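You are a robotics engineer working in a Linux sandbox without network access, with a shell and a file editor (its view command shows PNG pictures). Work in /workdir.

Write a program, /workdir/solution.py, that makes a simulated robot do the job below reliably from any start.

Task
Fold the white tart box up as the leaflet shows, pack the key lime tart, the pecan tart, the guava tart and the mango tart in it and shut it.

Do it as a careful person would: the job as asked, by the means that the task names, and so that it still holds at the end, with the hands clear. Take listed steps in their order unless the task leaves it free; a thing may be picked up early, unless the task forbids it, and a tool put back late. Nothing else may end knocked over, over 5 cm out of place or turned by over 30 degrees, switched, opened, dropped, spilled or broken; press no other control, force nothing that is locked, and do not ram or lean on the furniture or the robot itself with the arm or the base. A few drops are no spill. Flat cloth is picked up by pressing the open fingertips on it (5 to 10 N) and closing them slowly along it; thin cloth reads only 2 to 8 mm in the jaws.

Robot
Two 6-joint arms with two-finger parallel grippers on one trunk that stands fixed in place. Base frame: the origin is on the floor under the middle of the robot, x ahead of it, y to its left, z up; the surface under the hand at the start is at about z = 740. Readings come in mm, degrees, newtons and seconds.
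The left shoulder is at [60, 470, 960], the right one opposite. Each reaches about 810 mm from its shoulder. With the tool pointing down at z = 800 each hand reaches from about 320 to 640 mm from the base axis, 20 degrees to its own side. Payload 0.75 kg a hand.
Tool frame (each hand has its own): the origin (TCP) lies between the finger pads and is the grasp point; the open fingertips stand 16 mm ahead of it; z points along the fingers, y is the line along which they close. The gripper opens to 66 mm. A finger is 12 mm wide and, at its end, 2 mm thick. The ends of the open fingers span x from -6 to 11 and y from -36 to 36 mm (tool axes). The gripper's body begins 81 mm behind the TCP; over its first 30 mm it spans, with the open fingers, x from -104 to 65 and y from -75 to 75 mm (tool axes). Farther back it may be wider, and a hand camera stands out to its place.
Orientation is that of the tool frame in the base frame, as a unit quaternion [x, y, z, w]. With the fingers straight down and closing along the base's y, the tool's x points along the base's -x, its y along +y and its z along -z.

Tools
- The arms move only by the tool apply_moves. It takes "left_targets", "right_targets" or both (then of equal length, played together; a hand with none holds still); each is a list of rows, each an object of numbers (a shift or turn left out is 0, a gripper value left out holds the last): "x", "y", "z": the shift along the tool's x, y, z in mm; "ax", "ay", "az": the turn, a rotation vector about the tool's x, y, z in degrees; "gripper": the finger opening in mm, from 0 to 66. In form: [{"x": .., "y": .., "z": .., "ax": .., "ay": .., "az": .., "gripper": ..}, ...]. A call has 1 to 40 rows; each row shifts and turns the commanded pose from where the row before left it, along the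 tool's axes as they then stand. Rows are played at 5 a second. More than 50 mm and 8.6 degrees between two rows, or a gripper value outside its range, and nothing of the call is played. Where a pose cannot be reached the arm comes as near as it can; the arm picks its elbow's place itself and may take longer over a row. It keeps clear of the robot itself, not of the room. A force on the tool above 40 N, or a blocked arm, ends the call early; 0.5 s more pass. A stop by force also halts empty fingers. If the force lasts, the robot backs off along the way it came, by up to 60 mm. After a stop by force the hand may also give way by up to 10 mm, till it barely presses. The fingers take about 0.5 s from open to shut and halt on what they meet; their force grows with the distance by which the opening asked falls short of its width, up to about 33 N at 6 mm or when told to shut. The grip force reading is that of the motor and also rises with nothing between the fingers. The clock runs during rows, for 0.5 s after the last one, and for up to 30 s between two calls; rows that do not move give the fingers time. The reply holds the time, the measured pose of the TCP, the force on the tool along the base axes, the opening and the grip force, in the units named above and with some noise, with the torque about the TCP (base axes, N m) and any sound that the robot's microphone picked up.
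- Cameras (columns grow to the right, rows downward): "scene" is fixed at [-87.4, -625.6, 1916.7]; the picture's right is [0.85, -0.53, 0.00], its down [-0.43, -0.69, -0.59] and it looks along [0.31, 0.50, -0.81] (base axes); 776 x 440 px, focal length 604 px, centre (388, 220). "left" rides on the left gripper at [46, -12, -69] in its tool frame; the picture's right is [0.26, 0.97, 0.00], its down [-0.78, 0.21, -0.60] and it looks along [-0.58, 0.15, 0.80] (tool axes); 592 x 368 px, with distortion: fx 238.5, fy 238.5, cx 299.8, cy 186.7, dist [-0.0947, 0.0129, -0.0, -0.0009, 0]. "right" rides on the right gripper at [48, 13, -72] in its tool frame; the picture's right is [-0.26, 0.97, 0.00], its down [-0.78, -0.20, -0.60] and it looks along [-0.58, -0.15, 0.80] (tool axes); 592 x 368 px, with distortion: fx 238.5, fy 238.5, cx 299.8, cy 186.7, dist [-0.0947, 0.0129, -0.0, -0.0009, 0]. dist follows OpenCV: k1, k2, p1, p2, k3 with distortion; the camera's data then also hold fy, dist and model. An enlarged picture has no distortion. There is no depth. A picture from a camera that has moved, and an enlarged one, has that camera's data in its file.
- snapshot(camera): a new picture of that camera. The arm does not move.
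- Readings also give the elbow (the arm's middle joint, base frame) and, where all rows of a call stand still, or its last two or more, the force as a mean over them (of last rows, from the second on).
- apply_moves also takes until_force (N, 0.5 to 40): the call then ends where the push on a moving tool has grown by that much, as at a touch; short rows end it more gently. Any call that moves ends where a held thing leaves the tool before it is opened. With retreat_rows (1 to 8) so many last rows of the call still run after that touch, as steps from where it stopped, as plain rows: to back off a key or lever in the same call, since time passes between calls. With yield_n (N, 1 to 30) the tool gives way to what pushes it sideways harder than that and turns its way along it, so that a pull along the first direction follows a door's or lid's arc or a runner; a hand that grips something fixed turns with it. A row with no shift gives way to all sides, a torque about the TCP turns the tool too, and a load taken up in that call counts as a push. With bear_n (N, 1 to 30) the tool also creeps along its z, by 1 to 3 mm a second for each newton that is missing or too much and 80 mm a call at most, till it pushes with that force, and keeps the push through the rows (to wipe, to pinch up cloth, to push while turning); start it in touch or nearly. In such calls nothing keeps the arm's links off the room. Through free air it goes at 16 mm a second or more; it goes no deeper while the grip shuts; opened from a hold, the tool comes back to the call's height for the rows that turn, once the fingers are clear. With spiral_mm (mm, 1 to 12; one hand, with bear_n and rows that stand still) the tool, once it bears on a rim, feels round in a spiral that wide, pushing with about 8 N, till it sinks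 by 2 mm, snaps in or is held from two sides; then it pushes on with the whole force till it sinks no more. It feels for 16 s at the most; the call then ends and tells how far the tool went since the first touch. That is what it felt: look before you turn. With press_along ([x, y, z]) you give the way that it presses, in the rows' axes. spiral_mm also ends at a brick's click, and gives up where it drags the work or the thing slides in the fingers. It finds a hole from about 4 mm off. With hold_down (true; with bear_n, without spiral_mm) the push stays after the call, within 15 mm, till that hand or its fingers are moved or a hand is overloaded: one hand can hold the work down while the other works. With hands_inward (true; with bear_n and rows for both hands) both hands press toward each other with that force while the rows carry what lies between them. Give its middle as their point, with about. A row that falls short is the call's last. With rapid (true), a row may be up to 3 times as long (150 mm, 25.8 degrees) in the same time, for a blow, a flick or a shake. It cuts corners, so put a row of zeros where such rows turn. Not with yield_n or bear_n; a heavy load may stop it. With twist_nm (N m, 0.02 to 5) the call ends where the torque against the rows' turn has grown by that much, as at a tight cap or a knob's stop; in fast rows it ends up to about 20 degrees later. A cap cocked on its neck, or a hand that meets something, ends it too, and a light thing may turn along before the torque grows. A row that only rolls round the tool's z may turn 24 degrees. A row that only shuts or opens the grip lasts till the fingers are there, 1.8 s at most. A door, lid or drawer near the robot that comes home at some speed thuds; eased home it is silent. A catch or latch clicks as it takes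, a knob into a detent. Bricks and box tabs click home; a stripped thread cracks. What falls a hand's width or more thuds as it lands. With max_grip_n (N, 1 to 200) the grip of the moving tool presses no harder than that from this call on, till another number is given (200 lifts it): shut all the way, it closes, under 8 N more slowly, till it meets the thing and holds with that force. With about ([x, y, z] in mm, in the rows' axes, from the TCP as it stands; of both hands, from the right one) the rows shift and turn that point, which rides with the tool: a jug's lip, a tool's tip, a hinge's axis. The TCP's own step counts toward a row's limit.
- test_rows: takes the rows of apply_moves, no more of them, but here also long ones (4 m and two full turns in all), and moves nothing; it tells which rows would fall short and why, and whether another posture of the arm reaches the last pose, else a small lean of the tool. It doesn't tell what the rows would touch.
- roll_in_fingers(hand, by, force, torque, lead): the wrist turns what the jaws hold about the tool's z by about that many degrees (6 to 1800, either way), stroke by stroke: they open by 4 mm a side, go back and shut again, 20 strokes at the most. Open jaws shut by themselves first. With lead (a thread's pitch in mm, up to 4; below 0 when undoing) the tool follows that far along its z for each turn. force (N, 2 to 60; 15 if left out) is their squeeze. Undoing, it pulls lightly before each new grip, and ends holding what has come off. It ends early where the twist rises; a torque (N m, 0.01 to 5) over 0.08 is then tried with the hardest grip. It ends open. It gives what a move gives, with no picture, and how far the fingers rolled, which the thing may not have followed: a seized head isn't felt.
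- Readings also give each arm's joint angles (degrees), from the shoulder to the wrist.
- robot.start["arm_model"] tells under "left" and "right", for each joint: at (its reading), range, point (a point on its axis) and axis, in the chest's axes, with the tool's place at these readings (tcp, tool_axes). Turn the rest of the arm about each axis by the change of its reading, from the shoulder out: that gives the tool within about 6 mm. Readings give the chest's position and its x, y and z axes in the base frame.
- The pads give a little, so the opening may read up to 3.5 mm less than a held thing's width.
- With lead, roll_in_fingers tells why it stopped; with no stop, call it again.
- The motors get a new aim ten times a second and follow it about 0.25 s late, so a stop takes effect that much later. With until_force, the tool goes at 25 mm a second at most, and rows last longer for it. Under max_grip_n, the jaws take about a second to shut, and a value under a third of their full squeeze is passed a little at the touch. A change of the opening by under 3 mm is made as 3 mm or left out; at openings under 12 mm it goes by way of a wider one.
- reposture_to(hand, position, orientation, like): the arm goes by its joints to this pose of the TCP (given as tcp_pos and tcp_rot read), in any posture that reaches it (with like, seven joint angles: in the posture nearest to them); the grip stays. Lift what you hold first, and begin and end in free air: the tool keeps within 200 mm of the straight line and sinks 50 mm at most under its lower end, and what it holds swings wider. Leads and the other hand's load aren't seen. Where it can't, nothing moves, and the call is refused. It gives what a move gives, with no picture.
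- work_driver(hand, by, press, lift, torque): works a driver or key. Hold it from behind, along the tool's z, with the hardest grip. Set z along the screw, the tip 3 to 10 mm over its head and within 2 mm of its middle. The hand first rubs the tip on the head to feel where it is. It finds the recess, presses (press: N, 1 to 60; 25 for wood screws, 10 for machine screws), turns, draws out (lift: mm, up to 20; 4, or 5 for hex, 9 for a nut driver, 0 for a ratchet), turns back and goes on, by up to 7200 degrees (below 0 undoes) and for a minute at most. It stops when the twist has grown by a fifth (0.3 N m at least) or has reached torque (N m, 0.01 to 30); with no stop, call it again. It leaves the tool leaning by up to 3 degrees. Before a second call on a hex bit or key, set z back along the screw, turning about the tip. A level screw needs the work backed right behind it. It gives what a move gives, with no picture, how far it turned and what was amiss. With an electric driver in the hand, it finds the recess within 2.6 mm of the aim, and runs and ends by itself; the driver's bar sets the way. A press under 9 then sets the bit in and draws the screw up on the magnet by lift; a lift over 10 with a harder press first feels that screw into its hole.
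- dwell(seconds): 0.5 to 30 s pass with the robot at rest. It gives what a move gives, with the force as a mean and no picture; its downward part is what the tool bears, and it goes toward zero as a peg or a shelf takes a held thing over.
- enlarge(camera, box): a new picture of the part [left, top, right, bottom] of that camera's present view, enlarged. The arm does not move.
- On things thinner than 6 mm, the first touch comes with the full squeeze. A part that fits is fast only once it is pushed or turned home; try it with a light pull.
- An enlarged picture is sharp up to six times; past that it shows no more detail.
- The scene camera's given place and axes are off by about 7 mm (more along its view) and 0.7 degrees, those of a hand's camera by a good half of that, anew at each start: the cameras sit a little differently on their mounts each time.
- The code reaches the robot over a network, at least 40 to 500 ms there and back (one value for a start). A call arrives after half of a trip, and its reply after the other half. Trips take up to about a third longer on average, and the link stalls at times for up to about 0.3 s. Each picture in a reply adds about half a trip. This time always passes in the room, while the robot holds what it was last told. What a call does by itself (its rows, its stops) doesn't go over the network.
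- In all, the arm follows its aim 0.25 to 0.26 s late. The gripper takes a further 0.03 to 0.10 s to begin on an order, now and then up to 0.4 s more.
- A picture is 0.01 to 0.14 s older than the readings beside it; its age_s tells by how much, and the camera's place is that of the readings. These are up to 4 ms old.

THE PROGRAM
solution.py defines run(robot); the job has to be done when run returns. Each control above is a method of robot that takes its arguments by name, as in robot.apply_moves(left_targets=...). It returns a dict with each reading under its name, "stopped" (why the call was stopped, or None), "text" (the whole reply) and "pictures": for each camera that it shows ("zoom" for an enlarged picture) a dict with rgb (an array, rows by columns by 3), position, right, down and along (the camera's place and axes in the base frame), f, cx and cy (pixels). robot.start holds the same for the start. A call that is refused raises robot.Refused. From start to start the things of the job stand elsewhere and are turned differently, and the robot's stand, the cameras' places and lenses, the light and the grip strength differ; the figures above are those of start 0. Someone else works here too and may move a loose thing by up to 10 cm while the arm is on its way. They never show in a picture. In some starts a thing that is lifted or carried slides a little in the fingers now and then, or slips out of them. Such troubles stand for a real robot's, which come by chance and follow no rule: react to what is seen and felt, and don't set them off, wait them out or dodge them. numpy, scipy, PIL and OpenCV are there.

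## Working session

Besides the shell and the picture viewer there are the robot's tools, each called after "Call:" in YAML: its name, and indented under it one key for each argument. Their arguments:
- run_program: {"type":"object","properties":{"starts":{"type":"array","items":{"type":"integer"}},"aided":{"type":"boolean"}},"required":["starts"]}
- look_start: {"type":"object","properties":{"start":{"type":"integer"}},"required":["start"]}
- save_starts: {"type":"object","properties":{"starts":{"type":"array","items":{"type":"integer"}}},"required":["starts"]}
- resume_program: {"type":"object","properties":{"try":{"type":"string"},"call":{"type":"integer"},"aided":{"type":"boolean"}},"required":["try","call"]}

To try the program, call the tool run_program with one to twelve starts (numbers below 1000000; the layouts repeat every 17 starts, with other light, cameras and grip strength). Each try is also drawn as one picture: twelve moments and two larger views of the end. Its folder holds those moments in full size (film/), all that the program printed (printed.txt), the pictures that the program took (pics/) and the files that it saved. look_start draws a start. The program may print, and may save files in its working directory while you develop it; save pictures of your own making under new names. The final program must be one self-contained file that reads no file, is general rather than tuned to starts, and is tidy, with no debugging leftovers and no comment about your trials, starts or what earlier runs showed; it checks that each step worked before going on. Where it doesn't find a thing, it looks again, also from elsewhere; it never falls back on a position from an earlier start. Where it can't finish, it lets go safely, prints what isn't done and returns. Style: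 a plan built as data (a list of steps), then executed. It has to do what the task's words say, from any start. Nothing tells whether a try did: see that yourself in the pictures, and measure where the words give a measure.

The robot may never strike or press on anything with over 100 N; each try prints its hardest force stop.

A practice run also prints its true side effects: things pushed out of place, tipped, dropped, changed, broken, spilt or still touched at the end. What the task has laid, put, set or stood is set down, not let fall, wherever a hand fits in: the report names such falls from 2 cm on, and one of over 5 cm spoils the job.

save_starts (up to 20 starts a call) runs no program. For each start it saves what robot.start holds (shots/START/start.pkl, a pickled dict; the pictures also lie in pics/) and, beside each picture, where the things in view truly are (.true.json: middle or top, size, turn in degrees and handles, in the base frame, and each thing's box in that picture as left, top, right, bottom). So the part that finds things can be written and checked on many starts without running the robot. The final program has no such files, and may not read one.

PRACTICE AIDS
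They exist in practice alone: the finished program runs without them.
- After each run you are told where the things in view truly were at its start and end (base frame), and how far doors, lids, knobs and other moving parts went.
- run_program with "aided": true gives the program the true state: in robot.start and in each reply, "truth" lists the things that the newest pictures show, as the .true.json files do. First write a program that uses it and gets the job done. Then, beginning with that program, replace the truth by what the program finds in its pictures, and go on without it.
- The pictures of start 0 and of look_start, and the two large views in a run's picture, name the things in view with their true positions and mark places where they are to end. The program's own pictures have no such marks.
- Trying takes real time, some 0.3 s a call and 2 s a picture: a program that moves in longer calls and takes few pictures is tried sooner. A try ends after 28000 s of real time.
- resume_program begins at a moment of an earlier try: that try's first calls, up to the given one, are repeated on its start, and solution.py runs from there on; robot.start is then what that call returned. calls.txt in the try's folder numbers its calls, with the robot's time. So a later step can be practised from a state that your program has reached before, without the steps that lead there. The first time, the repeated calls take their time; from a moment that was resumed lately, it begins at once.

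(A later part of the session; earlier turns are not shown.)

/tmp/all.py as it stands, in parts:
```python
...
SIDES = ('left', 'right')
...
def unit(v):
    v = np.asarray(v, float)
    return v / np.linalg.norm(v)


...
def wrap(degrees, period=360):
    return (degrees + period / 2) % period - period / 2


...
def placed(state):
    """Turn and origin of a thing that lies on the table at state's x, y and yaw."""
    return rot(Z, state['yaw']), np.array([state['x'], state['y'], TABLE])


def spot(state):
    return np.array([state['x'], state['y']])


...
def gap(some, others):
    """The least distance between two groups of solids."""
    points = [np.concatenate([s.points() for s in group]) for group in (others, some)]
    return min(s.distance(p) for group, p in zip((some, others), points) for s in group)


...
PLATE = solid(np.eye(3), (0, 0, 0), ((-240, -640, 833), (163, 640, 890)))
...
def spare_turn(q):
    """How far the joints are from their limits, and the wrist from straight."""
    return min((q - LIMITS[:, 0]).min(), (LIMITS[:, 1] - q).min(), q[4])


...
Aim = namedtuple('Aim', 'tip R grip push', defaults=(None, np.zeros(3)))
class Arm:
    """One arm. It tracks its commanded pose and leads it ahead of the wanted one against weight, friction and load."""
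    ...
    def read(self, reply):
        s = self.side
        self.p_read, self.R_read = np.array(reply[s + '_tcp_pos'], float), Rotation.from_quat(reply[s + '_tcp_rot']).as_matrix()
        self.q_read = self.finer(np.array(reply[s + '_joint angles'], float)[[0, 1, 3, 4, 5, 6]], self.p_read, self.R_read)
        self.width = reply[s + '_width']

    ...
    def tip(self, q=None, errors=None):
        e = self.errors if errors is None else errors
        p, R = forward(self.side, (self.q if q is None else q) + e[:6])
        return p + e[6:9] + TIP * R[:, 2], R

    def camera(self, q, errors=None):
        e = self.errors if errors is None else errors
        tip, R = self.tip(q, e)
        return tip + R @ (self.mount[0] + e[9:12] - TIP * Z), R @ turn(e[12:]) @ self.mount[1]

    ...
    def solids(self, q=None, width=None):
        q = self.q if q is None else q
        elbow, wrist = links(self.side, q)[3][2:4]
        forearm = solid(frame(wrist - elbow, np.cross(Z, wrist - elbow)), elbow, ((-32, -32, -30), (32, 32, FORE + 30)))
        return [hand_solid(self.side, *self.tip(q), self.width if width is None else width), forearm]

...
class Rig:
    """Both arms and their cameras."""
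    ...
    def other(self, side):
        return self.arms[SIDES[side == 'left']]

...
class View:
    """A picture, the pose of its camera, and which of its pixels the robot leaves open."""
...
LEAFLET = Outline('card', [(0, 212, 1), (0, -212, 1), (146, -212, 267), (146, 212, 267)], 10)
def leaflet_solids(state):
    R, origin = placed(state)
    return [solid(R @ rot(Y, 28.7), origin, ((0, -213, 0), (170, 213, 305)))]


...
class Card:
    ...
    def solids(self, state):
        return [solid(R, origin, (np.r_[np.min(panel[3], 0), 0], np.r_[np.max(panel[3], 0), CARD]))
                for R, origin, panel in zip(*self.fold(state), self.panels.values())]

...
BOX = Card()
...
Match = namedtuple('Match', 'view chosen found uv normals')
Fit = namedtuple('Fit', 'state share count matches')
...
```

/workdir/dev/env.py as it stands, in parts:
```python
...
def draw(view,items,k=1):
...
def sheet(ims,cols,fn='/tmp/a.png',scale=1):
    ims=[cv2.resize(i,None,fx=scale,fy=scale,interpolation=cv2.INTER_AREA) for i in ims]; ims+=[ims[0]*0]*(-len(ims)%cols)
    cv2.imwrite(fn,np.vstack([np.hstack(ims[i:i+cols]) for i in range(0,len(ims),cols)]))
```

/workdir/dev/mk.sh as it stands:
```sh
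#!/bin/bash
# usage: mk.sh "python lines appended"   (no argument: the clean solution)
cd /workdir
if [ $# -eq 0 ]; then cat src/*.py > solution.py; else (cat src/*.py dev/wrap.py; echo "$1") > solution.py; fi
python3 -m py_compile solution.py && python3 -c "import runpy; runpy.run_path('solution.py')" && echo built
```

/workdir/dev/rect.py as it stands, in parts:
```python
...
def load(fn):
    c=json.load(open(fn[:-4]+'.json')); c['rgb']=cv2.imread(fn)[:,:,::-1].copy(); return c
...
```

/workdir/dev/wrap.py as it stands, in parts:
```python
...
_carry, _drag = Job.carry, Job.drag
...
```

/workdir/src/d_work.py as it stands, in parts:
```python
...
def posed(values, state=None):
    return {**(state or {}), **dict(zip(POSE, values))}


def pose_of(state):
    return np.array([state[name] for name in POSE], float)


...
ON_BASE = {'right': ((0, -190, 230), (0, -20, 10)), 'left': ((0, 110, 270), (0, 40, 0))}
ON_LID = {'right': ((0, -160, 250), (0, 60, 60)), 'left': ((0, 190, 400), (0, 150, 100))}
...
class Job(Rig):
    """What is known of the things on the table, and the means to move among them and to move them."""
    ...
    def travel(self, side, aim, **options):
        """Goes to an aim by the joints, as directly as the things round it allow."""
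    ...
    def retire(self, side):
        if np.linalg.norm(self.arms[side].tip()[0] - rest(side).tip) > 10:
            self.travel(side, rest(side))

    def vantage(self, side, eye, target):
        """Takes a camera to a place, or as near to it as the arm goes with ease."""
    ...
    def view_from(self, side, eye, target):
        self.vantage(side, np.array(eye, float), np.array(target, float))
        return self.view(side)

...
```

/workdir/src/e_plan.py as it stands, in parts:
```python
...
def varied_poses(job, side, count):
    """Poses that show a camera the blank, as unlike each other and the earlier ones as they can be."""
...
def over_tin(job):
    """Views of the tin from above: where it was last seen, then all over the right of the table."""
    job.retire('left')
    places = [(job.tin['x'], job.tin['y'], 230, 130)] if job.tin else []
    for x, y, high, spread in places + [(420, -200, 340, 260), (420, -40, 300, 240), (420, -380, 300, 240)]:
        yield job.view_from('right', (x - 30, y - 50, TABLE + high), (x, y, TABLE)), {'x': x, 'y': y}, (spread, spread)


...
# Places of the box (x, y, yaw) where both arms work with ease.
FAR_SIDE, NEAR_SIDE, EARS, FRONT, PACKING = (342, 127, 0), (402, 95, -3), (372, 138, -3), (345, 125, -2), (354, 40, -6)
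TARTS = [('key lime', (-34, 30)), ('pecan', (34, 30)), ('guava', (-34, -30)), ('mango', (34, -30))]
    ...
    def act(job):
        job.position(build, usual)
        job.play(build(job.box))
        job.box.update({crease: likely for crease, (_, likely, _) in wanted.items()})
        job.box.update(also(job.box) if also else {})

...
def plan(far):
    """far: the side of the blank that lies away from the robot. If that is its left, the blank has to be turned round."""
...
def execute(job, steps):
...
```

```bash
cd /workdir; cat > dev/mock.py <<'E'
# offline run of the planner with ideal perception: python3 dev/mock.py layout...
exec(open('/workdir/dev/env.py').read())
import traceback
L=pickle.load(open('/workdir/dev/layouts.pkl','rb')); V='-v' in sys.argv
class Mock:
    class Refused(Exception): pass
    def __init__(s,k): s.start=pickle.load(open(f'/workdir/shots/{k}/start.pkl','rb')); s.t=0
    def apply_moves(s,**kw):
        for h in SIDES:
            for r in kw.get(h+'_targets',[]):
                assert np.linalg.norm([r[k] for k in 'xyz'])<=50 and np.linalg.norm([r[k] for k in('ax','ay','az')])<=8.6
                if 'gripper' in r: J.arms[h].width=43 if kw.get('max_grip_n')==3.5 else r['gripper']
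        s.t+=0.2*len(kw.get('left_targets') or kw['right_targets'])+0.9
        return dict(stopped=None,text='')
    def dwell(s,seconds): s.t+=seconds; return {}
def learn(s): s.q_read=s.q
Arm.learn=learn
_rows=Arm.rows
def rows(s,path):
    out=_rows(s,path)
    if S['free']:
        return out
    o=J.other(s.side); things=[PLATE]+(leaflet_solids(J.leaflet) if J.leaflet else [])
    for r,st in out[::3]+out[-1:]:
        own=s.solids(st[0],r.get('gripper'))
        for n,g in (('fixed',gap(own,things)),('arms',gap(own,o.solids()) if not S['both'] else 99),('turn',spare_turn(st[0]))):
            if g<S['min'].get(n,(99,))[0]: S['min'][n]=(round(g),S['step'])
    return out
Arm.rows=rows
_go=Rig.go
def go(s,aims,*a,**k): S['both']=len(aims)>1; _go(s,aims,*a,**k)
Rig.go=go
def look(s,creases=()):
    eyes=ON_LID if 20<s.box['back']<70 else ON_BASE; o=placed(s.box)[1]
    for side,(eye,t) in eyes.items():
        s.vantage(side,o+eye,o+t); d=np.linalg.norm(s.arms[side].camera(s.arms[side].q)[0]-o-eye)
        if d>5 and V: print('    vantage off',side,round(d))
    s.robot.t+=2
Job.look=look; Job.glance=lambda s,side:None; Rig.view=lambda s,*a:None
_drag=Job.drag; _carry=Job.carry
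def drag(s,goal):
    _drag(s,goal); d=goal-spot(s.box); s.box=posed(spot(s.box)+unit(d)*min(np.linalg.norm(d),110)*0.8,s.box); S['moves'].append('d')
    if V: print('    drag',pose_of(s.box))
def carry(s,goal,st):
    _carry(s,goal,st); S['moves'].append('c')
    if V: print('    carry',goal)
Job.drag,Job.carry=drag,carry
_route=Job.route
def route(s,room,goal):
    m,p=_route(s,room,goal)
    if V and len(p)>8: print('    route',round(m),np.array(p)[::2].round().astype(int).tolist())
    return m,p
Job.route=route
def find_leaflet(j): j.leaflet=L[K]['leaflet']
def find_blank(j): j.box={**dict.fromkeys(BOX.names[1:],0.),**L[K]['box']}
def calibrate_arms(j,n):
    ms=[]
    for side,arm in j.arms.items():
        j.retire(j.other(side).side)
        for q in varied_poses(j,side,n):
            j.travel(side,Aim(*arm.tip(q),66)); v=View.__new__(View); v.side,v.q=side,q; ms.append(Match(v,0,0,0,0))
            if '-c' in sys.argv: print('    cal',side,q.round(),(arm.camera(q)[0]-placed(j.box)[1]).round())
    j.sightings.append((j.box,ms))
def measure_leaflet(j):
    R,origin=placed(j.leaflet); [j.view_from('left',(300,origin[1]+y,1000),origin+R@(40,y,80)) for y in (-90,90)]
def find_tin(j):
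    next(over_tin(j)); j.tin=j.tin or dict(L[K]['tin']); j.tin_home=j.tin_home or j.tin
def refine(thing,views,state,*a): return Fit(state,1,99,[])
def find_tarts(view,around,spread):
    R,o=placed(J.tin); return [dict(posed((*(o+R@(x,y,0))[:2],0)),flavour=n) for (n,_),(x,y) in zip(TARTS,((-41,-41),(41,-41),(41,41),(-41,41)))]
SURVEY=[s._replace(act=globals().get(s.act.__name__,s.act)) for s in SURVEY]
_attempt=attempt
def attempt(j,step):
    S['step']=step.name
    if V: print(step.name,round(j.robot.t))
    return _attempt(j,step)
for K in [int(a) for a in sys.argv[1:] if a[0]!='-']:
    S=dict(min={},free='-f' in sys.argv,moves=[],step=''); t=time.time(); J=Job(Mock(K))
    ok=execute(J,SURVEY) and execute(J,plan(1 if abs(wrap(J.box['yaw']))<90 else -1))
    print(K,ok,round(J.robot.t),'s sim',round(time.time()-t),'s cpu',''.join(S['moves']),S['min'],flush=True)
E
time python3 dev/mock.py 13 -v -c
```

```text
find the leaflet 0
find the blank 0
calibrate the arms 0
    cal left [  41.   50.   56.  -12.   96. -147.] [102.  88. 164.]
    cal left [ 17.   7. 114.  19.  54.   1.] [-57. 246. 236.]
    cal left [ 37.  25. 119. 100.  29.  79.] [ -5.  75. 164.]
    cal left [27. 47. 75. 51. 72. 92.] [ 76.  41. 164.]
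    cal left [ 51.  55.  45. -21. 107. 140.] [ 21. -23. 161.]
    cal right [  57.   48.   68.   39.   16. -149.] [ 21. -23. 161.]
    cal right [ 16.  27.  95.  55.  74. -15.] [  -5. -331.  244.]
    cal right [ 70.  39.  76. -36.  40.  19.] [-127.  -66.  161.]
    cal right [ 53.  43.  83.  66.  19. 128.] [  9. -45. 164.]
    cal right [ 58.  56.  46.   7.  53. 145.] [-19.  42. 186.]
measure the leaflet 68
move the tin out of the way 75
put the blank within reach 83
    drag [355.6 116.4  -7. ]
calibrate the arms there 106
    cal left [  39.   28.   95.   30.   53. -150.] [ 76.  41. 164.]
    cal left [  33.    8.  129.   62.   28. -139.] [ -5. 152. 161.]
    cal left [ 62.  35. 100. -41.  79. -10.] [-60.  88. 164.]
    cal left [ 47.  55.  59. -23. 109.   1.] [ 21.  54. 164.]
    cal left [ 44.  24. 100. -14.  70. 141.] [ 21.  54. 164.]
    cal right [  64.   54.   44.   -3.   71. -114.] [ 23. -68. 186.]
    cal right [  66.   48.   66.   -3.   29. -108.] [  9. -45. 164.]
    cal right [ 71.  58.  42. -10.  44.  60.] [-115.   33.  161.]
    cal right [51. 54. 63. 57. 45. 62.] [  9. -45. 164.]
    cal right [64. 45. 73. 12. 24. 95.] [-73. -12. 164.]
raise a side 162
turn the lid to the left 214
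raise a side 214
    carry [400.   93.   -4.3]
fold an ear in 286
fold an ear in 327
    carry [376.  150.   -2.3]
    vantage off right 44
fold an ear in 398
fold an ear in 435
    vantage off right 44
raise the front wall 484
    carry [345. 125.  -2.]
roll the inner wall over 552
click the tabs in 591
press the front wall home 615
raise the back wall 640
fold a wing in 697
fold a wing in 741
crease a wing 778
crease a wing 816
    carry [356.   40.   -7.3]
fold the flap in 881
pack the key lime tart 913
    carry [340.   18.   -7.3]
pack the pecan tart 968
pack the guava tart 993
pack the mango tart 1018
shut the lid 1043
put the tin back 1106
take the hands away 1112
13 True 1116 s sim 18 s cpu dccccc {'turn': (12, 'fold an ear in'), 'fixed': (16, 'raise the front wall'), 'arms': (14, 'raise a side')}
real	0m18.172s
user	0m18.294s
sys	0m0.040s
```

```bash
cd /workdir; sed -i 's/(354, 40, -6)/(348, 18, -8)/' src/e_plan.py; (python3 dev/mock.py 0 1 2 3 4 5 6 7 > /tmp/m1.txt 2>&1 & python3 dev/mock.py 8 9 10 11 12 14 15 16 > /tmp/m2.txt 2>&1; wait); cat /tmp/m1.txt /tmp/m2.txt | cut -c1-250
```

```text
0 True 1079 s sim 18 s cpu dcccc {'turn': (8, 'raise the front wall'), 'fixed': (12, 'crease a wing'), 'arms': (14, 'raise a side')}
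1 True 1048 s sim 18 s cpu cccc {'turn': (10, 'crease a wing'), 'fixed': (22, 'crease a wing'), 'arms': (14, 'raise a side')}
2 True 1070 s sim 19 s cpu dcccc {'turn': (8, 'raise the front wall'), 'fixed': (12, 'crease a wing'), 'arms': (14, 'raise a side')}
3 True 1086 s sim 19 s cpu dcccc {'turn': (8, 'raise the front wall'), 'fixed': (12, 'crease a wing'), 'arms': (14, 'raise a side')}
4 True 1122 s sim 18 s cpu dcccc {'turn': (8, 'raise the front wall'), 'fixed': (12, 'crease a wing'), 'arms': (14, 'raise a side')}
5 True 1179 s sim 22 s cpu dccccc {'turn': (8, 'crease a wing'), 'fixed': (21, 'raise a side'), 'arms': (14, 'raise a side')}
6 True 1068 s sim 17 s cpu dcccc {'turn': (10, 'calibrate the arms'), 'fixed': (14, 'crease a wing'), 'arms': (14, 'raise a side')}
7 True 1125 s sim 21 s cpu dcccc {'turn': (8, 'crease a wing'), 'fixed': (20, 'raise a side'), 'arms': (12, 'raise a side')}
8 True 1104 s sim 16 s cpu dcccc {'turn': (9, 'raise the front wall'), 'fixed': (12, 'crease a wing'), 'arms': (15, 'fold an ear in')}
9 True 1059 s sim 18 s cpu cccc {'turn': (8, 'raise a side'), 'fixed': (12, 'crease a wing'), 'arms': (14, 'raise a side')}
10 True 1102 s sim 19 s cpu dcccc {'turn': (8, 'raise the front wall'), 'fixed': (12, 'crease a wing'), 'arms': (14, 'raise a side')}
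11 True 1159 s sim 28 s cpu dccccc {'turn': (12, 'crease a wing'), 'fixed': (6, 'raise a side'), 'arms': (14, 'raise a side')}
12 True 1060 s sim 19 s cpu cccc {'turn': (8, 'raise the front wall'), 'fixed': (12, 'crease a wing'), 'arms': (14, 'raise a side')}
14 True 1209 s sim 23 s cpu ddccccc {'turn': (8, 'crease a wing'), 'fixed': (20, 'raise a side'), 'arms': (12, 'raise a side')}
15 True 1155 s sim 21 s cpu ddcccc {'turn': (8, 'crease a wing'), 'fixed': (10, 'crease a wing'), 'arms': (15, 'fold an ear in')}
16 True 1204 s sim 23 s cpu dddcccc {'turn': (10, 'raise a side'), 'fixed': (20, 'raise a side'), 'arms': (13, 'raise a side')}
```

```bash
cd /workdir; dev/mk.sh "CFG.update(stop=7,help=True)"
```

```text
built
```

Call:
run_program:
  starts: [0,14]
  aided: true

```text
start 0: the program ran to its end; ended at 273 s after 113 calls; force stops 0; side effects: none; picture: runs/061_start0/film.png
truly, at the start (base frame, mm): white tart box middle [299.0, 94.0, 741.0], turned -17.0 degrees; key lime tart middle [305.0, -349.0, 754.0], turned 12.0 degrees; white tart box inside top [300.0, 95.0, 743.0], turned -17.0 degrees; pecan tart middle [385.0, -333.0, 754.0], turned 37.0 degrees; guava tart middle [288.0, -269.0, 754.0], turned 62.0 degrees; mango tart middle [369.0, -252.0, 754.0], turned 87.0 degrees; white tart box front wall middle [268.0, -10.0, 741.0], turned to -0.0 degrees (shut 90.0, open 0.0); white tart box wall top middle [260.0, -39.0, 741.0], turned to -0.0 degrees (shut 90.0, open 0.0); white tart box inner wall middle [251.0, -67.0, 741.0], turned to -0.0 degrees (shut 90.0, open 0.0); white tart box right front ear middle [382.0, -43.0, 741.0], turned to -0.0 degrees (shut 90.0, open 0.0); white tart box right side middle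 [413.0, 60.0, 741.0], turned to 0.0 degrees (shut 90.0, open 0.0); white tart box left side middle [186.0, 128.0, 741.0], turned to -0.0 degrees (shut 90.0, open 0.0); white tart box back wall middle [330.0, 198.0, 741.0], turned to -0.0 degrees (shut 90.0, open 0.0); small baking tin middle [337.0, -301.0, 744.0], turned 12.0 degrees; white tart box left back ear middle [217.0, 231.0, 741.0], turned to 0.0 degrees (shut 90.0, open 0.0); white tart box lid middle [360.0, 296.0, 741.0], turned to 0.0 degrees (shut 90.0, open 0.0)
truly, at the end (base frame, mm): white tart box middle [299.0, 94.0, 741.0], turned -17.0 degrees; key lime tart middle [305.0, -349.0, 754.0], turned 12.0 degrees; white tart box inside top [300.0, 95.0, 743.0], turned -17.0 degrees; pecan tart middle [385.0, -333.0, 754.0], turned 37.0 degrees; guava tart middle [288.0, -269.0, 754.0], turned 62.0 degrees; mango tart middle [369.0, -252.0, 754.0], turned 87.0 degrees; white tart box back wall middle [330.0, 198.0, 741.0], turned to -0.0 degrees (shut 90.0, open 0.0); white tart box right side middle [413.0, 60.0, 741.0], turned to 0.0 degrees (shut 90.0, open 0.0); white tart box left side middle [186.0, 128.0, 741.0], turned to -0.0 degrees (shut 90.0, open 0.0); white tart box right back ear middle [443.0, 163.0, 741.0], turned to 0.0 degrees (shut 90.0, open 0.0); white tart box front wall middle [268.0, -10.0, 741.0], turned to -0.0 degrees (shut 90.0, open 0.0); white tart box left back ear middle [217.0, 231.0, 741.0], turned to 0.0 degrees (shut 90.0, open 0.0); white tart box wall top middle [260.0, -39.0, 741.0], turned to -0.0 degrees (shut 90.0, open 0.0); white tart box right front ear middle [382.0, -43.0, 741.0], turned to -0.0 degrees (shut 90.0, open 0.0); white tart box lid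 middle [360.0, 296.0, 741.0], turned to 0.0 degrees (shut 90.0, open 0.0); white tart box inner wall middle [251.0, -67.0, 741.0], turned to -0.0 degrees (shut 90.0, open 0.0)
truly, parts that move: white tart box front wall turns from 90 (shut) to 0 (open) degrees: -0 at the start, -0 to -0 on the way, -0 at the end; white tart box wall top turns from 90 (shut) to 0 (open) degrees: -0 at the start, -0 to -0 on the way, -0 at the end; white tart box inner wall turns from 90 (shut) to 0 (open) degrees: -0 at the start, -0 to -0 on the way, -0 at the end; white tart box right front ear turns from 90 (shut) to 0 (open) degrees: -0 at the start, -0 to -0 on the way, -0 at the end; white tart box right side turns from 90 (shut) to 0 (open) degrees: 0 at the start, 0 to 0 on the way, 0 at the end; white tart box left side turns from 90 (shut) to 0 (open) degrees: -0 at the start, -0 to -0 on the way, -0 at the end; white tart box back wall turns from 90 (shut) to 0 (open) degrees: -0 at the start, -0 to -0 on the way, -0 at the end; white tart box left back ear turns from 90 (shut) to 0 (open) degrees: 0 at the start, 0 to 0 on the way, 0 at the end
calibrate the arms: the views of the blank disagree
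calibrate the arms: the views of the blank disagree
calibrate the arms: the views of the blank disagree
measure the leaflet: the leaflet is not where it seemed to be
measure the leaflet: the leaflet is not where it seemed to be
measure the leaflet: the leaflet is not where it seemed to be
measure the leaflet: the leaflet is not where it seemed to be
Not done: measure the leaflet
ended at step 3, call 113, 272s, real 287s, cpu 45s

start 14: the program ran to its end; ended at 260 s after 89 calls; force stops 0; side effects: tb sheet was pushed out of place; picture: runs/061_start14/film.png
truly, at the start (base frame, mm): white tart box middle [502.0, 264.0, 741.0], turned 3.0 degrees; key lime tart middle [340.0, 20.0, 754.0], turned -111.0 degrees; white tart box inside top [502.0, 266.0, 743.0], turned 3.0 degrees; pecan tart middle [310.0, -57.0, 754.0], turned -86.0 degrees; guava tart middle [416.0, -10.0, 754.0], turned -61.0 degrees; mango tart middle [387.0, -86.0, 754.0], turned -36.0 degrees; small baking tin middle [363.0, -33.0, 744.0], turned -111.0 degrees; white tart box left side middle [384.0, 257.0, 741.0], turned to 0.0 degrees (shut 90.0, open 0.0); white tart box left back ear middle [378.0, 365.0, 741.0], turned to 0.0 degrees (shut 90.0, open 0.0); white tart box left front ear middle [391.0, 150.0, 741.0], turned to -0.0 degrees (shut 90.0, open 0.0); white tart box back wall middle [496.0, 372.0, 741.0], turned to -0.0 degrees (shut 90.0, open 0.0); white tart box front wall middle [509.0, 156.0, 741.0], turned to -0.0 degrees (shut 90.0, open 0.0); white tart box left lid wing middle [383.0, 472.0, 741.0], turned to 0.0 degrees (shut 90.0, open 0.0); white tart box wall top middle [510.0, 126.0, 741.0], turned to -0.0 degrees (shut 90.0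, open 0.0); white tart box inner wall middle [512.0, 97.0, 741.0], turned to -0.0 degrees (shut 90.0, open 0.0); white tart box lid middle [490.0, 475.0, 741.0], turned to 0.0 degrees (shut 90.0, open 0.0)
truly, at the end (base frame, mm): white tart box middle [373.0, 150.0, 742.0], turned -1.0 degrees; key lime tart middle [332.0, -153.0, 754.0], turned -93.0 degrees; white tart box inside top [373.0, 151.0, 743.0], turned -1.0 degrees; guava tart middle [400.0, -152.0, 754.0], turned -38.0 degrees; white tart box front wall middle [371.0, 41.0, 742.0], turned to 0.0 degrees (shut 90.0, open 0.0); white tart box wall top middle [370.0, 11.0, 742.0], turned to 0.0 degrees (shut 90.0, open 0.0); white tart box inner wall middle [369.0, -18.0, 742.0], turned to 0.0 degrees (shut 90.0, open 0.0); white tart box left front ear middle [253.0, 45.0, 742.0], turned to 0.0 degrees (shut 90.0, open 0.0); white tart box right front ear middle [489.0, 40.0, 742.0], turned to 0.0 degrees (shut 90.0, open 0.0); white tart box left side middle [255.0, 152.0, 742.0], turned to 0.0 degrees (shut 90.0, open 0.0); white tart box right side middle [491.0, 147.0, 742.0], turned to 0.0 degrees (shut 90.0, open 0.0); white tart box back wall middle [375.0, 258.0, 742.0], turned to -0.0 degrees (shut 90.0, open 0.0); white tart box left back ear middle [257.0, 260.0, 742.0], turned to 0.0 degrees (shut 90.0, open 0.0); white tart box right back ear middle [493.0, 255.0, 742.0], turned to 0.0 degrees (shut 90.0, open 0.0); small baking tin middle [364.0, -198.0, 744.0], turned -89.0 degrees; white tart box lid middle [377.0, 361.0, 741.0], turned to -0.0 degrees (shut 90.0, open 0.0)
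truly, parts that move: white tart box left side turns from 90 (shut) to 0 (open) degrees: 0 at the start, 0 to 0 on the way, 0 at the end; white tart box left back ear turns from 90 (shut) to 0 (open) degrees: 0 at the start, 0 to 0 on the way, 0 at the end; white tart box left front ear turns from 90 (shut) to 0 (open) degrees: -0 at the start, -0 to -0 on the way, 0 at the end; white tart box back wall turns from 90 (shut) to 0 (open) degrees: -0 at the start, -0 to -0 on the way, -0 at the end; white tart box front wall turns from 90 (shut) to 0 (open) degrees: -0 at the start, -0 to -0 on the way, 0 at the end; white tart box left lid wing turns from 90 (shut) to 0 (open) degrees: 0 at the start, 0 to 0 on the way, 0 at the end; white tart box wall top turns from 90 (shut) to 0 (open) degrees: -0 at the start, -0 to -0 on the way, 0 at the end; white tart box inner wall turns from 90 (shut) to 0 (open) degrees: -0 at the start, -0 to -0 on the way, 0 at the end
ended at step 7, call 89, 259s, real 273s, cpu 27s
```

```bash
cd /workdir; grep -v "   go" runs/061_start0/log.txt | cut -c1-170 | head -32;  grep -v "   go" runs/061_start0/log.txt | cut -c1-170 | tail -22
```

```text
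#0 t=0 STEP 0 find the leaflet
#1 t=0   refine leaflet None 0.67/96 [626.9 200.7   0.4] moved [ 6.9 12.7  0.4] 
#1 t=0   -> ok 
#1 t=0 STEP 1 find the blank
#2 t=0   refine box None 0.68/166 [310.5  83.5 -16.1] moved [-5.5  3.5 -0.1] err x=+10.5 y=-12.1 yaw=+0.5
#2 t=0   -> ok 
#2 t=0 STEP 2 calibrate the arms
#5 t=11   refine box left 0.61/66 [282.4  57.8 -11.8] moved [2.  4.3 0.3] err x=-17.5 y=-37.9 yaw=+4.9
#5 t=11   calibrate miss 18.21 err x=-14.8 y=-27.6 yaw=+3.9
#7 t=18   refine box left 0.97/132 [325.6  86.9 -12.9] moved [ 0.4  8.9 -0.1] err x=+25.6 y=-8.7 yaw=+3.8
#7 t=18   calibrate miss 17.56 err x=-12.0 y=+2.0 yaw=-0.1
#9 t=23   refine box left 0.92/118 [294.2 118.3 -19.2] moved [6.2 0.7 1.5] err x=-5.8 y=+22.7 yaw=-2.5
#9 t=23   calibrate miss 8.36 err x=-2.4 y=+6.1 yaw=+0.2
#11 t=27   refine box left 0.97/100 [297.5 102.1 -16.5] moved [-0.1  0.4 -0. ] err x=-2.5 y=+6.5 yaw=+0.2
#11 t=27   calibrate miss 3.65 err x=+1.0 y=+6.3 yaw=+0.8
#13 t=33   refine box left 0.96/131 [309.4 108.8 -16. ] moved [-1.6 -3.1 -0.2] err x=+9.4 y=+13.1 yaw=+0.6
#13 t=33   calibrate miss 3.23 err x=+3.8 y=+7.4 yaw=+1.4
#16 t=45   refine box right 0.98/133 [303.2  92.7 -14.2] moved [-10.6  -0.4  -2.9] err x=+3.2 y=-3.0 yaw=+2.5
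#16 t=45   calibrate miss 4.47 err x=+0.3 y=+1.4 yaw=+1.0
#18 t=49   refine box right 0.95/111 [295.6  97.1 -16.2] moved [-4.6  0.1 -0.5] err x=-4.3 y=+1.4 yaw=+0.5
#18 t=49   calibrate miss 4.31 err x=-4.2 y=-0.4 yaw=+0.5
#20 t=53   refine box right 0.96/153 [294.5  97.2 -16.4] moved [-1.3  2.  -0.3] err x=-5.4 y=+1.6 yaw=+0.2
#20 t=53   calibrate miss 2.29 err x=-4.9 y=+0.9 yaw=+0.3
#22 t=60   refine box right 0.73/72 [298.3  97.1 -15.9] moved [3.2 0.6 0.4] err x=-1.7 y=+1.4 yaw=+0.7
#22 t=60   calibrate miss 2.42 err x=-3.1 y=+1.5 yaw=+0.6
#24 t=63   refine box right 0.93/91 [297.3  98.1 -15.9] moved [0.4 0.9 0.1] err x=-2.7 y=+2.4 yaw=+0.7
#24 t=63   calibrate miss 1.81 err x=-2.6 y=+1.6 yaw=+0.7
#25 t=63   refine box None 0.77/190 [310.4  79.5 -16.4] moved [-5.6 11.5 -0.4] err x=+10.4 y=-16.1 yaw=+0.3
#25 t=63   -> FAILED the views of the blank disagree
#25 t=63   errors left [0. 0. 0. 0. 0. 0. 0. 0. 0. 0. 0. 0. 0. 0. 0.]
#25 t=63   errors right [0. 0. 0. 0. 0. 0. 0. 0. 0. 0. 0. 0. 0. 0. 0.]
#25 t=63 STEP 2 calibrate the arms
#93 t=246   refine box right 0.92/87 [298.7  97.2 -16.1] moved [ 0.1 -0.9  0. ] err x=-1.3 y=+1.5 yaw=+0.6
#93 t=246   calibrate miss 0.80 err x=-1.4 y=+1.8 yaw=+0.6
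#93 t=246   -> ok 
#93 t=246   errors left [ 1.2  0.5 -0.2 -4.5  0.6  0.3 -2.4  0.6 -0.2  8.8 -1.4 -9.3 -0.1  0.1 -0. ]
#93 t=246   errors right [-0.4  0.6 -0.5  1.8  0.4  1.2  2.4 -0.5 -0.  -3.4 -4.4 -0.6 -0.2 -0.2  0.1]
#93 t=246 STEP 3 measure the leaflet
#97 t=254   refine leaflet left 0.40/73 [603.2 203.4   0.9] moved [ 1.3 -2.3  0.5] 
#98 t=254   refine leaflet None 0.67/97 [626.9 200.8   0.4] moved [ 6.9 12.8  0.4] 
#98 t=254   -> FAILED the leaflet is not where it seemed to be
#98 t=254 STEP 3 measure the leaflet
#102 t=260   refine leaflet left 0.39/73 [602.5 202.8   1.1] moved [ 0.6 -3.   0.7] 
#103 t=260   refine leaflet None 0.67/97 [626.9 200.7   0.4] moved [ 6.9 12.7  0.4] 
#103 t=260   -> FAILED the leaflet is not where it seemed to be
#103 t=260 STEP 3 measure the leaflet
#107 t=266   refine leaflet left 0.39/73 [602.4 203.4   1.1] moved [ 0.5  2.7 -1.3] 
#108 t=266   refine leaflet None 0.67/97 [626.9 200.7   0.4] moved [ 6.9 12.7  0.4] 
#108 t=266   -> FAILED the leaflet is not where it seemed to be
#108 t=266 STEP 3 measure the leaflet
#112 t=272   refine leaflet left 0.40/73 [602.4 203.9   1. ] moved [ 0.6 -1.8  0.6] 
#113 t=272   refine leaflet None 0.67/97 [626.9 200.7   0.4] moved [ 6.9 12.7  0.4] 
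#113 t=272   -> FAILED the leaflet is not where it seemed to be
#113 t=272 END 3
```

```bash
cd /workdir; grep -v "   go" runs/061_start14/log.txt | cut -c1-200
```

```text
#0 t=0 STEP 0 find the leaflet
#1 t=0   refine leaflet None 0.69/100 [681.3 343.8  -5.8] moved [ 1.3 -0.2  0.2] 
#1 t=0   -> ok 
#1 t=0 STEP 1 find the blank
#2 t=0   refine box None 0.98/313 [493.  277.6   3.4] moved [-3.   5.6 -0.6] err x=-9.3 y=+11.5 yaw=+0.2
#2 t=0   -> ok 
#2 t=0 STEP 2 calibrate the arms
#5 t=11   refine box left 0.99/121 [505.1 271.    4.3] moved [ -8.  -16.6   0.9] err x=+2.7 y=+5.0 yaw=+1.2
#5 t=11   calibrate miss 9.99 err x=-5.7 y=-7.7 yaw=+0.7
#7 t=18   refine box left 0.97/86 [498.  267.7   4. ] moved [ 1.3 -0.5  0.2] err x=-4.4 y=+1.8 yaw=+0.9
#7 t=18   calibrate miss 5.01 err x=-4.7 y=-6.2 yaw=-0.8
#9 t=26   refine box left 0.96/88 [496.7 258.9   2.7] moved [-1.1 -0.9  0.4] err x=-5.7 y=-7.1 yaw=-0.5
#9 t=26   calibrate miss 1.04 err x=-4.1 y=-6.5 yaw=-0.4
#11 t=32   refine box left 0.98/121 [497.7 259.7   2.8] moved [-0.6  0.2  0.1] err x=-4.7 y=-6.2 yaw=-0.3
#11 t=32   calibrate miss 0.63 err x=-3.7 y=-6.8 yaw=-0.4
#13 t=40   refine box left 1.00/97 [498.9 258.9   2.6] moved [ 0.2 -0.2 -0.1] err x=-3.5 y=-7.0 yaw=-0.5
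#13 t=40   calibrate miss 0.49 err x=-3.8 y=-7.0 yaw=-0.4
#16 t=56   refine box right 0.98/195 [516.  261.4   2.6] moved [-22.6  12.4  -8.1] err x=+13.6 y=-4.6 yaw=-0.5
#16 t=56   calibrate miss 2.69 err x=-2.7 y=-3.6 yaw=+0.0
#18 t=63   refine box right 0.97/224 [482.1 264.9   4. ] moved [2.4 2.5 0.9] err x=-20.3 y=-1.0 yaw=+0.9
#18 t=63   calibrate miss 2.14 err x=-4.6 y=-4.7 yaw=-0.3
#20 t=67   refine box right 0.95/105 [498.4 262.    2.7] moved [ 0.6  0.7 -0.2] err x=-4.0 y=-4.0 yaw=-0.5
#20 t=67   calibrate miss 1.13 err x=-4.8 y=-3.6 yaw=-0.4
#22 t=74   refine box right 0.99/269 [498.3 262.8   3. ] moved [0.7 0.5 0.3] err x=-4.1 y=-3.2 yaw=-0.1
#22 t=74   calibrate miss 0.50 err x=-5.0 y=-3.8 yaw=-0.4
#24 t=77   refine box right 0.99/298 [498.2 261.9   3. ] moved [ 0.8 -0.2  0.3] err x=-4.2 y=-4.0 yaw=-0.1
#24 t=77   calibrate miss 0.75 err x=-4.7 y=-4.5 yaw=-0.4
#24 t=77   -> ok 
#24 t=77   errors left [-0.1 -0.1  0.1  2.3  0.6 -2.7 -1.1  2.  -0.3 -1.1  0.9 -1.1  0.3 -0.   0. ]
#24 t=77   errors right [-0.8 -0.3 -0.4  2.6  2.9  5.7  1.1 -2.  -5.8 -3.7 -2.3 -0.7 -0.1  0.1  0.1]
#24 t=77 STEP 3 measure the leaflet
#28 t=84   refine leaflet left 0.42/102 [676.  331.2  -6.7] moved [-0.3  2.4 -0.9] 
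#28 t=84   -> ok 
#28 t=84 STEP 4 move the tin out of the way
#31 t=99   refine tin right 0.96/43 [360.9 -34.  -21.8] moved [ 0.9 -2.  -0.8] ([363.0, -33.0], -111.0)
#33 t=104   refine tin right 0.92/24 [360.3 -35.3 -22. ] moved [-0.6 -1.3 -0.2] ([363.0, -33.0], -111.0)
#41 t=121   refine tin right 0.94/49 [ 360.4 -200.1   -0.2] moved [-0.5 -0.1 -0.2] ([364.0, -198.0], -89.0)
#41 t=121   -> ok 
#41 t=121 STEP 5 put the blank within reach
#41 t=121 DRAG [497.7 261.5   2.8] -> [342. 127.]
#44 t=127   refine box left 0.98/53 [496.7 261.7   2.7] moved [-1.   0.2 -0.1] err x=-5.7 y=-4.3 yaw=-0.4
#53 t=144   fit(44) 0.16/48 x=465.6 y=210.6 yaw=9.1 [] err x=+27.1 y=+0.4 yaw=+6.8 0.6s
#53 t=144   fit(150) 0.99/329 x=433.9 y=206.4 yaw=1.8 [] err x=-4.5 y=-3.8 yaw=-0.5 1.1s
#53 t=144 DRAG [433.9 206.4   1.8] -> [342. 127.]
#56 t=156   refine box left 0.98/50 [432.5 206.7   1.7] moved [-1.4  0.3 -0.1] err x=-5.9 y=-3.5 yaw=-0.6
#65 t=174   fit(44) 0.14/40 x=424.9 y=202.8 yaw=-1.5 [] err x=+52.1 y=+51.3 yaw=-0.2 0.5s
#65 t=174   fit(150) 0.99/304 x=368.0 y=147.7 yaw=-1.7 [] err x=-4.8 y=-3.7 yaw=-0.4 1.0s
#65 t=174   -> ok 
#65 t=174 STEP 6 calibrate the arms there
#68 t=189   refine box left 0.98/120 [367.8 148.4  -1.8] moved [-0.2  0.6 -0.1] err x=-5.0 y=-3.1 yaw=-0.5
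#68 t=189   calibrate miss 0.55 err x=-5.2 y=-2.9 yaw=-0.7
#70 t=195   refine box left 0.97/117 [367.1 148.7  -1.9] moved [-0.4  0.2  0.1] err x=-5.7 y=-2.7 yaw=-0.6
#70 t=195   calibrate miss 0.97 err x=-5.5 y=-2.2 yaw=-0.5
#72 t=201   refine box left 0.97/115 [367.4 149.1  -1.9] moved [ 0.1 -0.2 -0. ] err x=-5.4 y=-2.4 yaw=-0.6
#72 t=201   calibrate miss 0.58 err x=-5.4 y=-2.5 yaw=-0.5
#74 t=207   refine box left 0.99/106 [366.5 148.   -1.8] moved [-0.9 -0.9  0.1] err x=-6.3 y=-3.4 yaw=-0.5
#74 t=207   calibrate miss 0.56 err x=-5.6 y=-2.6 yaw=-0.5
#76 t=212   refine box left 0.98/145 [368.2 147.7  -1.6] moved [ 1.  -1.1  0.2] err x=-4.6 y=-3.7 yaw=-0.3
#76 t=212   calibrate miss 0.56 err x=-5.5 y=-2.9 yaw=-0.5
#80 t=229   refine box right 0.99/135 [368.7 144.   -1.7] moved [1.4 5.4 0.1] err x=-4.1 y=-7.4 yaw=-0.4
#80 t=229   calibrate miss 2.18 err x=-3.7 y=-2.8 yaw=-0.3
#82 t=233   refine box right 0.98/119 [368.6 149.2  -1.5] moved [-0.5  0.5  0.1] err x=-4.2 y=-2.3 yaw=-0.2
#82 t=233   calibrate miss 0.87 err x=-3.6 y=-3.2 yaw=-0.3
#85 t=249   refine box right 1.00/82 [367.4 148.7  -1.7] moved [-1.8  0.4 -0.1] err x=-5.4 y=-2.8 yaw=-0.4
#85 t=249   calibrate miss 1.04 err x=-4.1 y=-4.1 yaw=-0.4
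#87 t=254   refine box right 0.98/173 [367.2 148.   -1.8] moved [-1.5  0.7 -0.1] err x=-5.6 y=-3.5 yaw=-0.5
#87 t=254   calibrate miss 1.00 err x=-3.6 y=-3.7 yaw=-0.3
#89 t=259   refine box right 1.00/84 [369.1 148.9  -1.7] moved [ 0.   1.2 -0.1] err x=-3.6 y=-2.5 yaw=-0.4
#89 t=259   calibrate miss 0.95 err x=-3.2 y=-3.5 yaw=-0.2
#89 t=259   -> ok 
#89 t=259   errors left [-0.5 -0.   0.   2.3  0.6 -2.8 -0.7 -0.4  0.1 -1.6  0.5 -1.3  0.2  0.   0. ]
#89 t=259   errors right [-0.9 -0.4 -0.2  2.7  2.8  5.3  0.7  0.4 -3.4 -4.3 -1.7 -0.3  0.1  0.1  0.1]
#89 t=259 END 7
```

```bash
cd /workdir; cat >> dev/env.py <<'E'
def load(run,n):
    d=pickle.load(open(glob.glob(f'/workdir/runs/{run}*/view{n:04d}.pkl')[0],'rb')); v=View.__new__(View); v.__dict__.update(d['v'],rgb=d['rgb'].astype(np.float32),maps={}); d['view']=v; return d
def views_of(run): return [int(f[-8:-4]) for f in sorted(glob.glob(f'/workdir/runs/{run}*/view*.pkl'))]
E
python3 - <<'E'
exec(open('/workdir/dev/env.py').read())
print(views_of('061_start14'))
ims=[draw(load('061_start14',n)['view'],[(LEAFLET,dict(x=676,y=331.2,yaw=-6.7))]) for n in (26,28)]+[draw(load('061_start0',n)['view'],[(LEAFLET,dict(x=603,y=203.4,yaw=.9))]) for n in (95,97)]
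sheet(ims,2)
E
ls runs/061_start14 runs/061_start14/film; grep -v "^ *$" runs/061_start14/calls.txt | head -5
```

```text
[1, 2, 5, 7, 9, 11, 13, 16, 18, 20, 22, 24, 26, 28, 31, 33, 41, 44, 52, 53, 56, 64, 65, 68, 70, 72, 74, 76, 80, 82, 85, 87, 89]
runs/061_start14:
calls.txt
film
film.png
log.txt
pics
printed.txt
solution.py
states.pkl
view0001.pkl
view0002.pkl
view0005.pkl
view0007.pkl
view0009.pkl
view0011.pkl
view0013.pkl
view0016.pkl
view0018.pkl
view0020.pkl
view0022.pkl
view0024.pkl
view0026.pkl
view0028.pkl
view0031.pkl
view0033.pkl
view0041.pkl
view0044.pkl
view0052.pkl
view0053.pkl
view0056.pkl
view0064.pkl
view0065.pkl
view0068.pkl
view0070.pkl
view0072.pkl
view0074.pkl
view0076.pkl
view0080.pkl
view0082.pkl
view0085.pkl
view0087.pkl
view0089.pkl

runs/061_start14/film:
00_0s.png
01_8s.png
02_26s.png
03_49s.png
04_74s.png
05_99s.png
06_111s.png
07_131s.png
08_164s.png
09_195s.png
10_219s.png
11_260s.png
1 0.2 s snapshot
2 2.2 s snapshot
3 7.7 s apply_moves
4 11.2 s apply_moves
5 11.7 s snapshot
```

View /tmp/a.png

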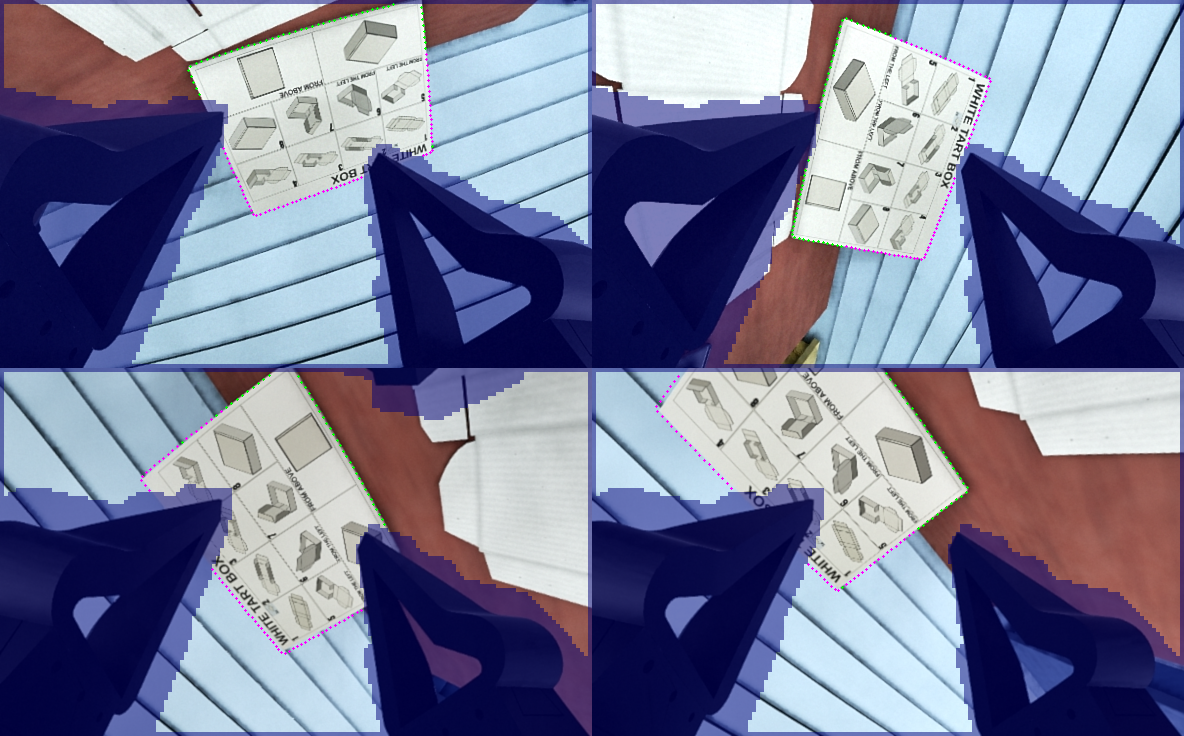

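View /workdir/runs/061_start14/film.png

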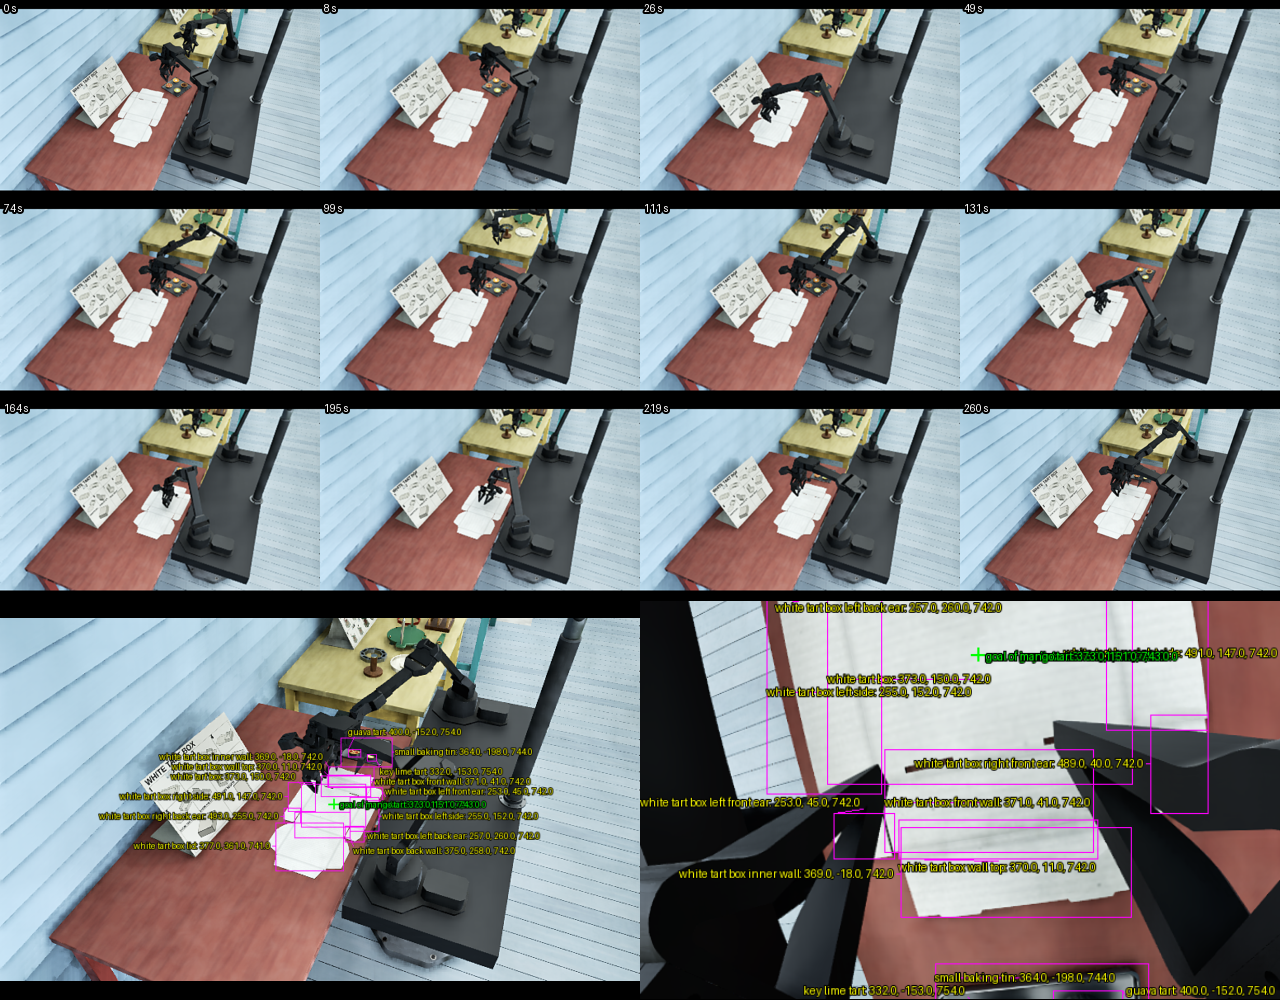

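```bash
cd /workdir; sed -n '/STEP 4/,/STEP 6/p' runs/061_start14/log.txt | cut -c1-150 | grep "   go" | head -22; python3 - <<'E'
import cv2,numpy as np,glob
fs=sorted(glob.glob('/workdir/runs/061_start14/film/*.png')); ims=[cv2.imread(f) for f in fs]; print(ims[0].shape)
h,w=ims[0].shape[:2]
c=[cv2.resize(i[int(h*.2):int(h*.85),int(w*.15):int(w*.65)],None,fx=1,fy=1) for i in ims]
cv2.imwrite('/tmp/a.png',np.vstack([np.hstack([c[k] for k in r]) for r in ((0,4,5,6),(7,8,9,11))]))
E
```

```text
#29 t=92    go L [-161.   126.1  299.7] e=[ 0.7 -0.4 -0.3] w=66.1 | x=502 y=266 yaw=3
#30 t=99    go R [-102.3 -505.8  243.6] e=[-0.5 -0.4  1.3] w=66.1 | x=502 y=266 yaw=3
#32 t=104    go R [-182.3 -366.6   76.3] e=[ 0.7 -0.4  1.3] w=26.1 | x=502 y=266 yaw=3
#34 t=106    go R [-184.5 -366.9   28.8] e=[-0.5  0.5  0.8] w=26.1 | x=502 y=266 yaw=3
#35 t=108    go R [-185.5 -369.     0.6] e=[-1.5 -1.6 -3.4] w=26.1 | x=502 y=266 yaw=3
#36 t=111    go R [-186.  -368.6    0.5] e=[-2.  -1.2 -3.5] w=2.6 | x=502 y=266 yaw=3
#37 t=116    go R [-161.1 -536.3    2.9] e=[-1.2  2.1 -1.1] w=2.6 | x=502 y=266 yaw=3
#38 t=118    go R [-160.6 -537.8    3.1] e=[-0.7  0.6 -0.9] w=21.5 | x=502 y=266 yaw=3
#39 t=119    go R [-160.  -538.3   68.5] e=[-0.1  0.1 -1.5] w=25.5 | x=502 y=266 yaw=3
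#40 t=121    go R [-156.3 -496.8  133.9] e=[ 0.3 -0.7 -0.1] w=65.5 | x=502 y=266 yaw=3
#42 t=124    go R [-197.8 -631.9  299.9] e=[ 0.6  0.8 -0.1] w=65.5 | x=502 y=266 yaw=3
#43 t=127    go L [-4.4 34.1 69. ] e=[-1.4 -0.9  1. ] w=66.1 | x=502 y=266 yaw=3
#45 t=130    go L [-3.3 33.9 14.1] e=[-0.3 -1.1  0.1] w=66.1 | x=502 y=266 yaw=3
#46 t=132    go L [-3.4 34.4  2.2] e=[-0.4 -0.6 -0.8] w=66.1 | x=502 y=266 yaw=3
#47 t=135    go L [-91.1 -32.8   2.5] e=[-1.5  0.1 -0.5] w=66.1 | x=439 y=210 yaw=2
#48 t=137    go L [-92.3 -33.7   2.5] e=[-2.7 -0.9 -0.5] w=66.1 | x=438 y=210 yaw=2
#49 t=138    go L [-91.3 -33.4  60.4] e=[-1.6 -0.6 -2.6] w=66.1 | x=438 y=210 yaw=2
#50 t=142    go R [ -27.8 -193.8  155.2] e=[-1.3 -1.  -1.4] w=65.5 | x=438 y=210 yaw=2
#51 t=144    go L [ 26.3  95.8 171.3] e=[ 0.6 -0.6 -0.1] w=66.1 | x=438 y=210 yaw=2
#54 t=154    go R [-123.4 -581.9  300. ] e=[-0.7  0.8 -0. ] w=65.5 | x=438 y=210 yaw=2
#55 t=156    go L [-0.9 37.2 67.7] e=[ 2.1  2.2 -0.3] w=66.1 | x=438 y=210 yaw=2
#57 t=159    go L [-3.7 34.9 14.4] e=[-0.7 -0.1  0.4] w=66.1 | x=438 y=210 yaw=2
(400, 640, 3)
```

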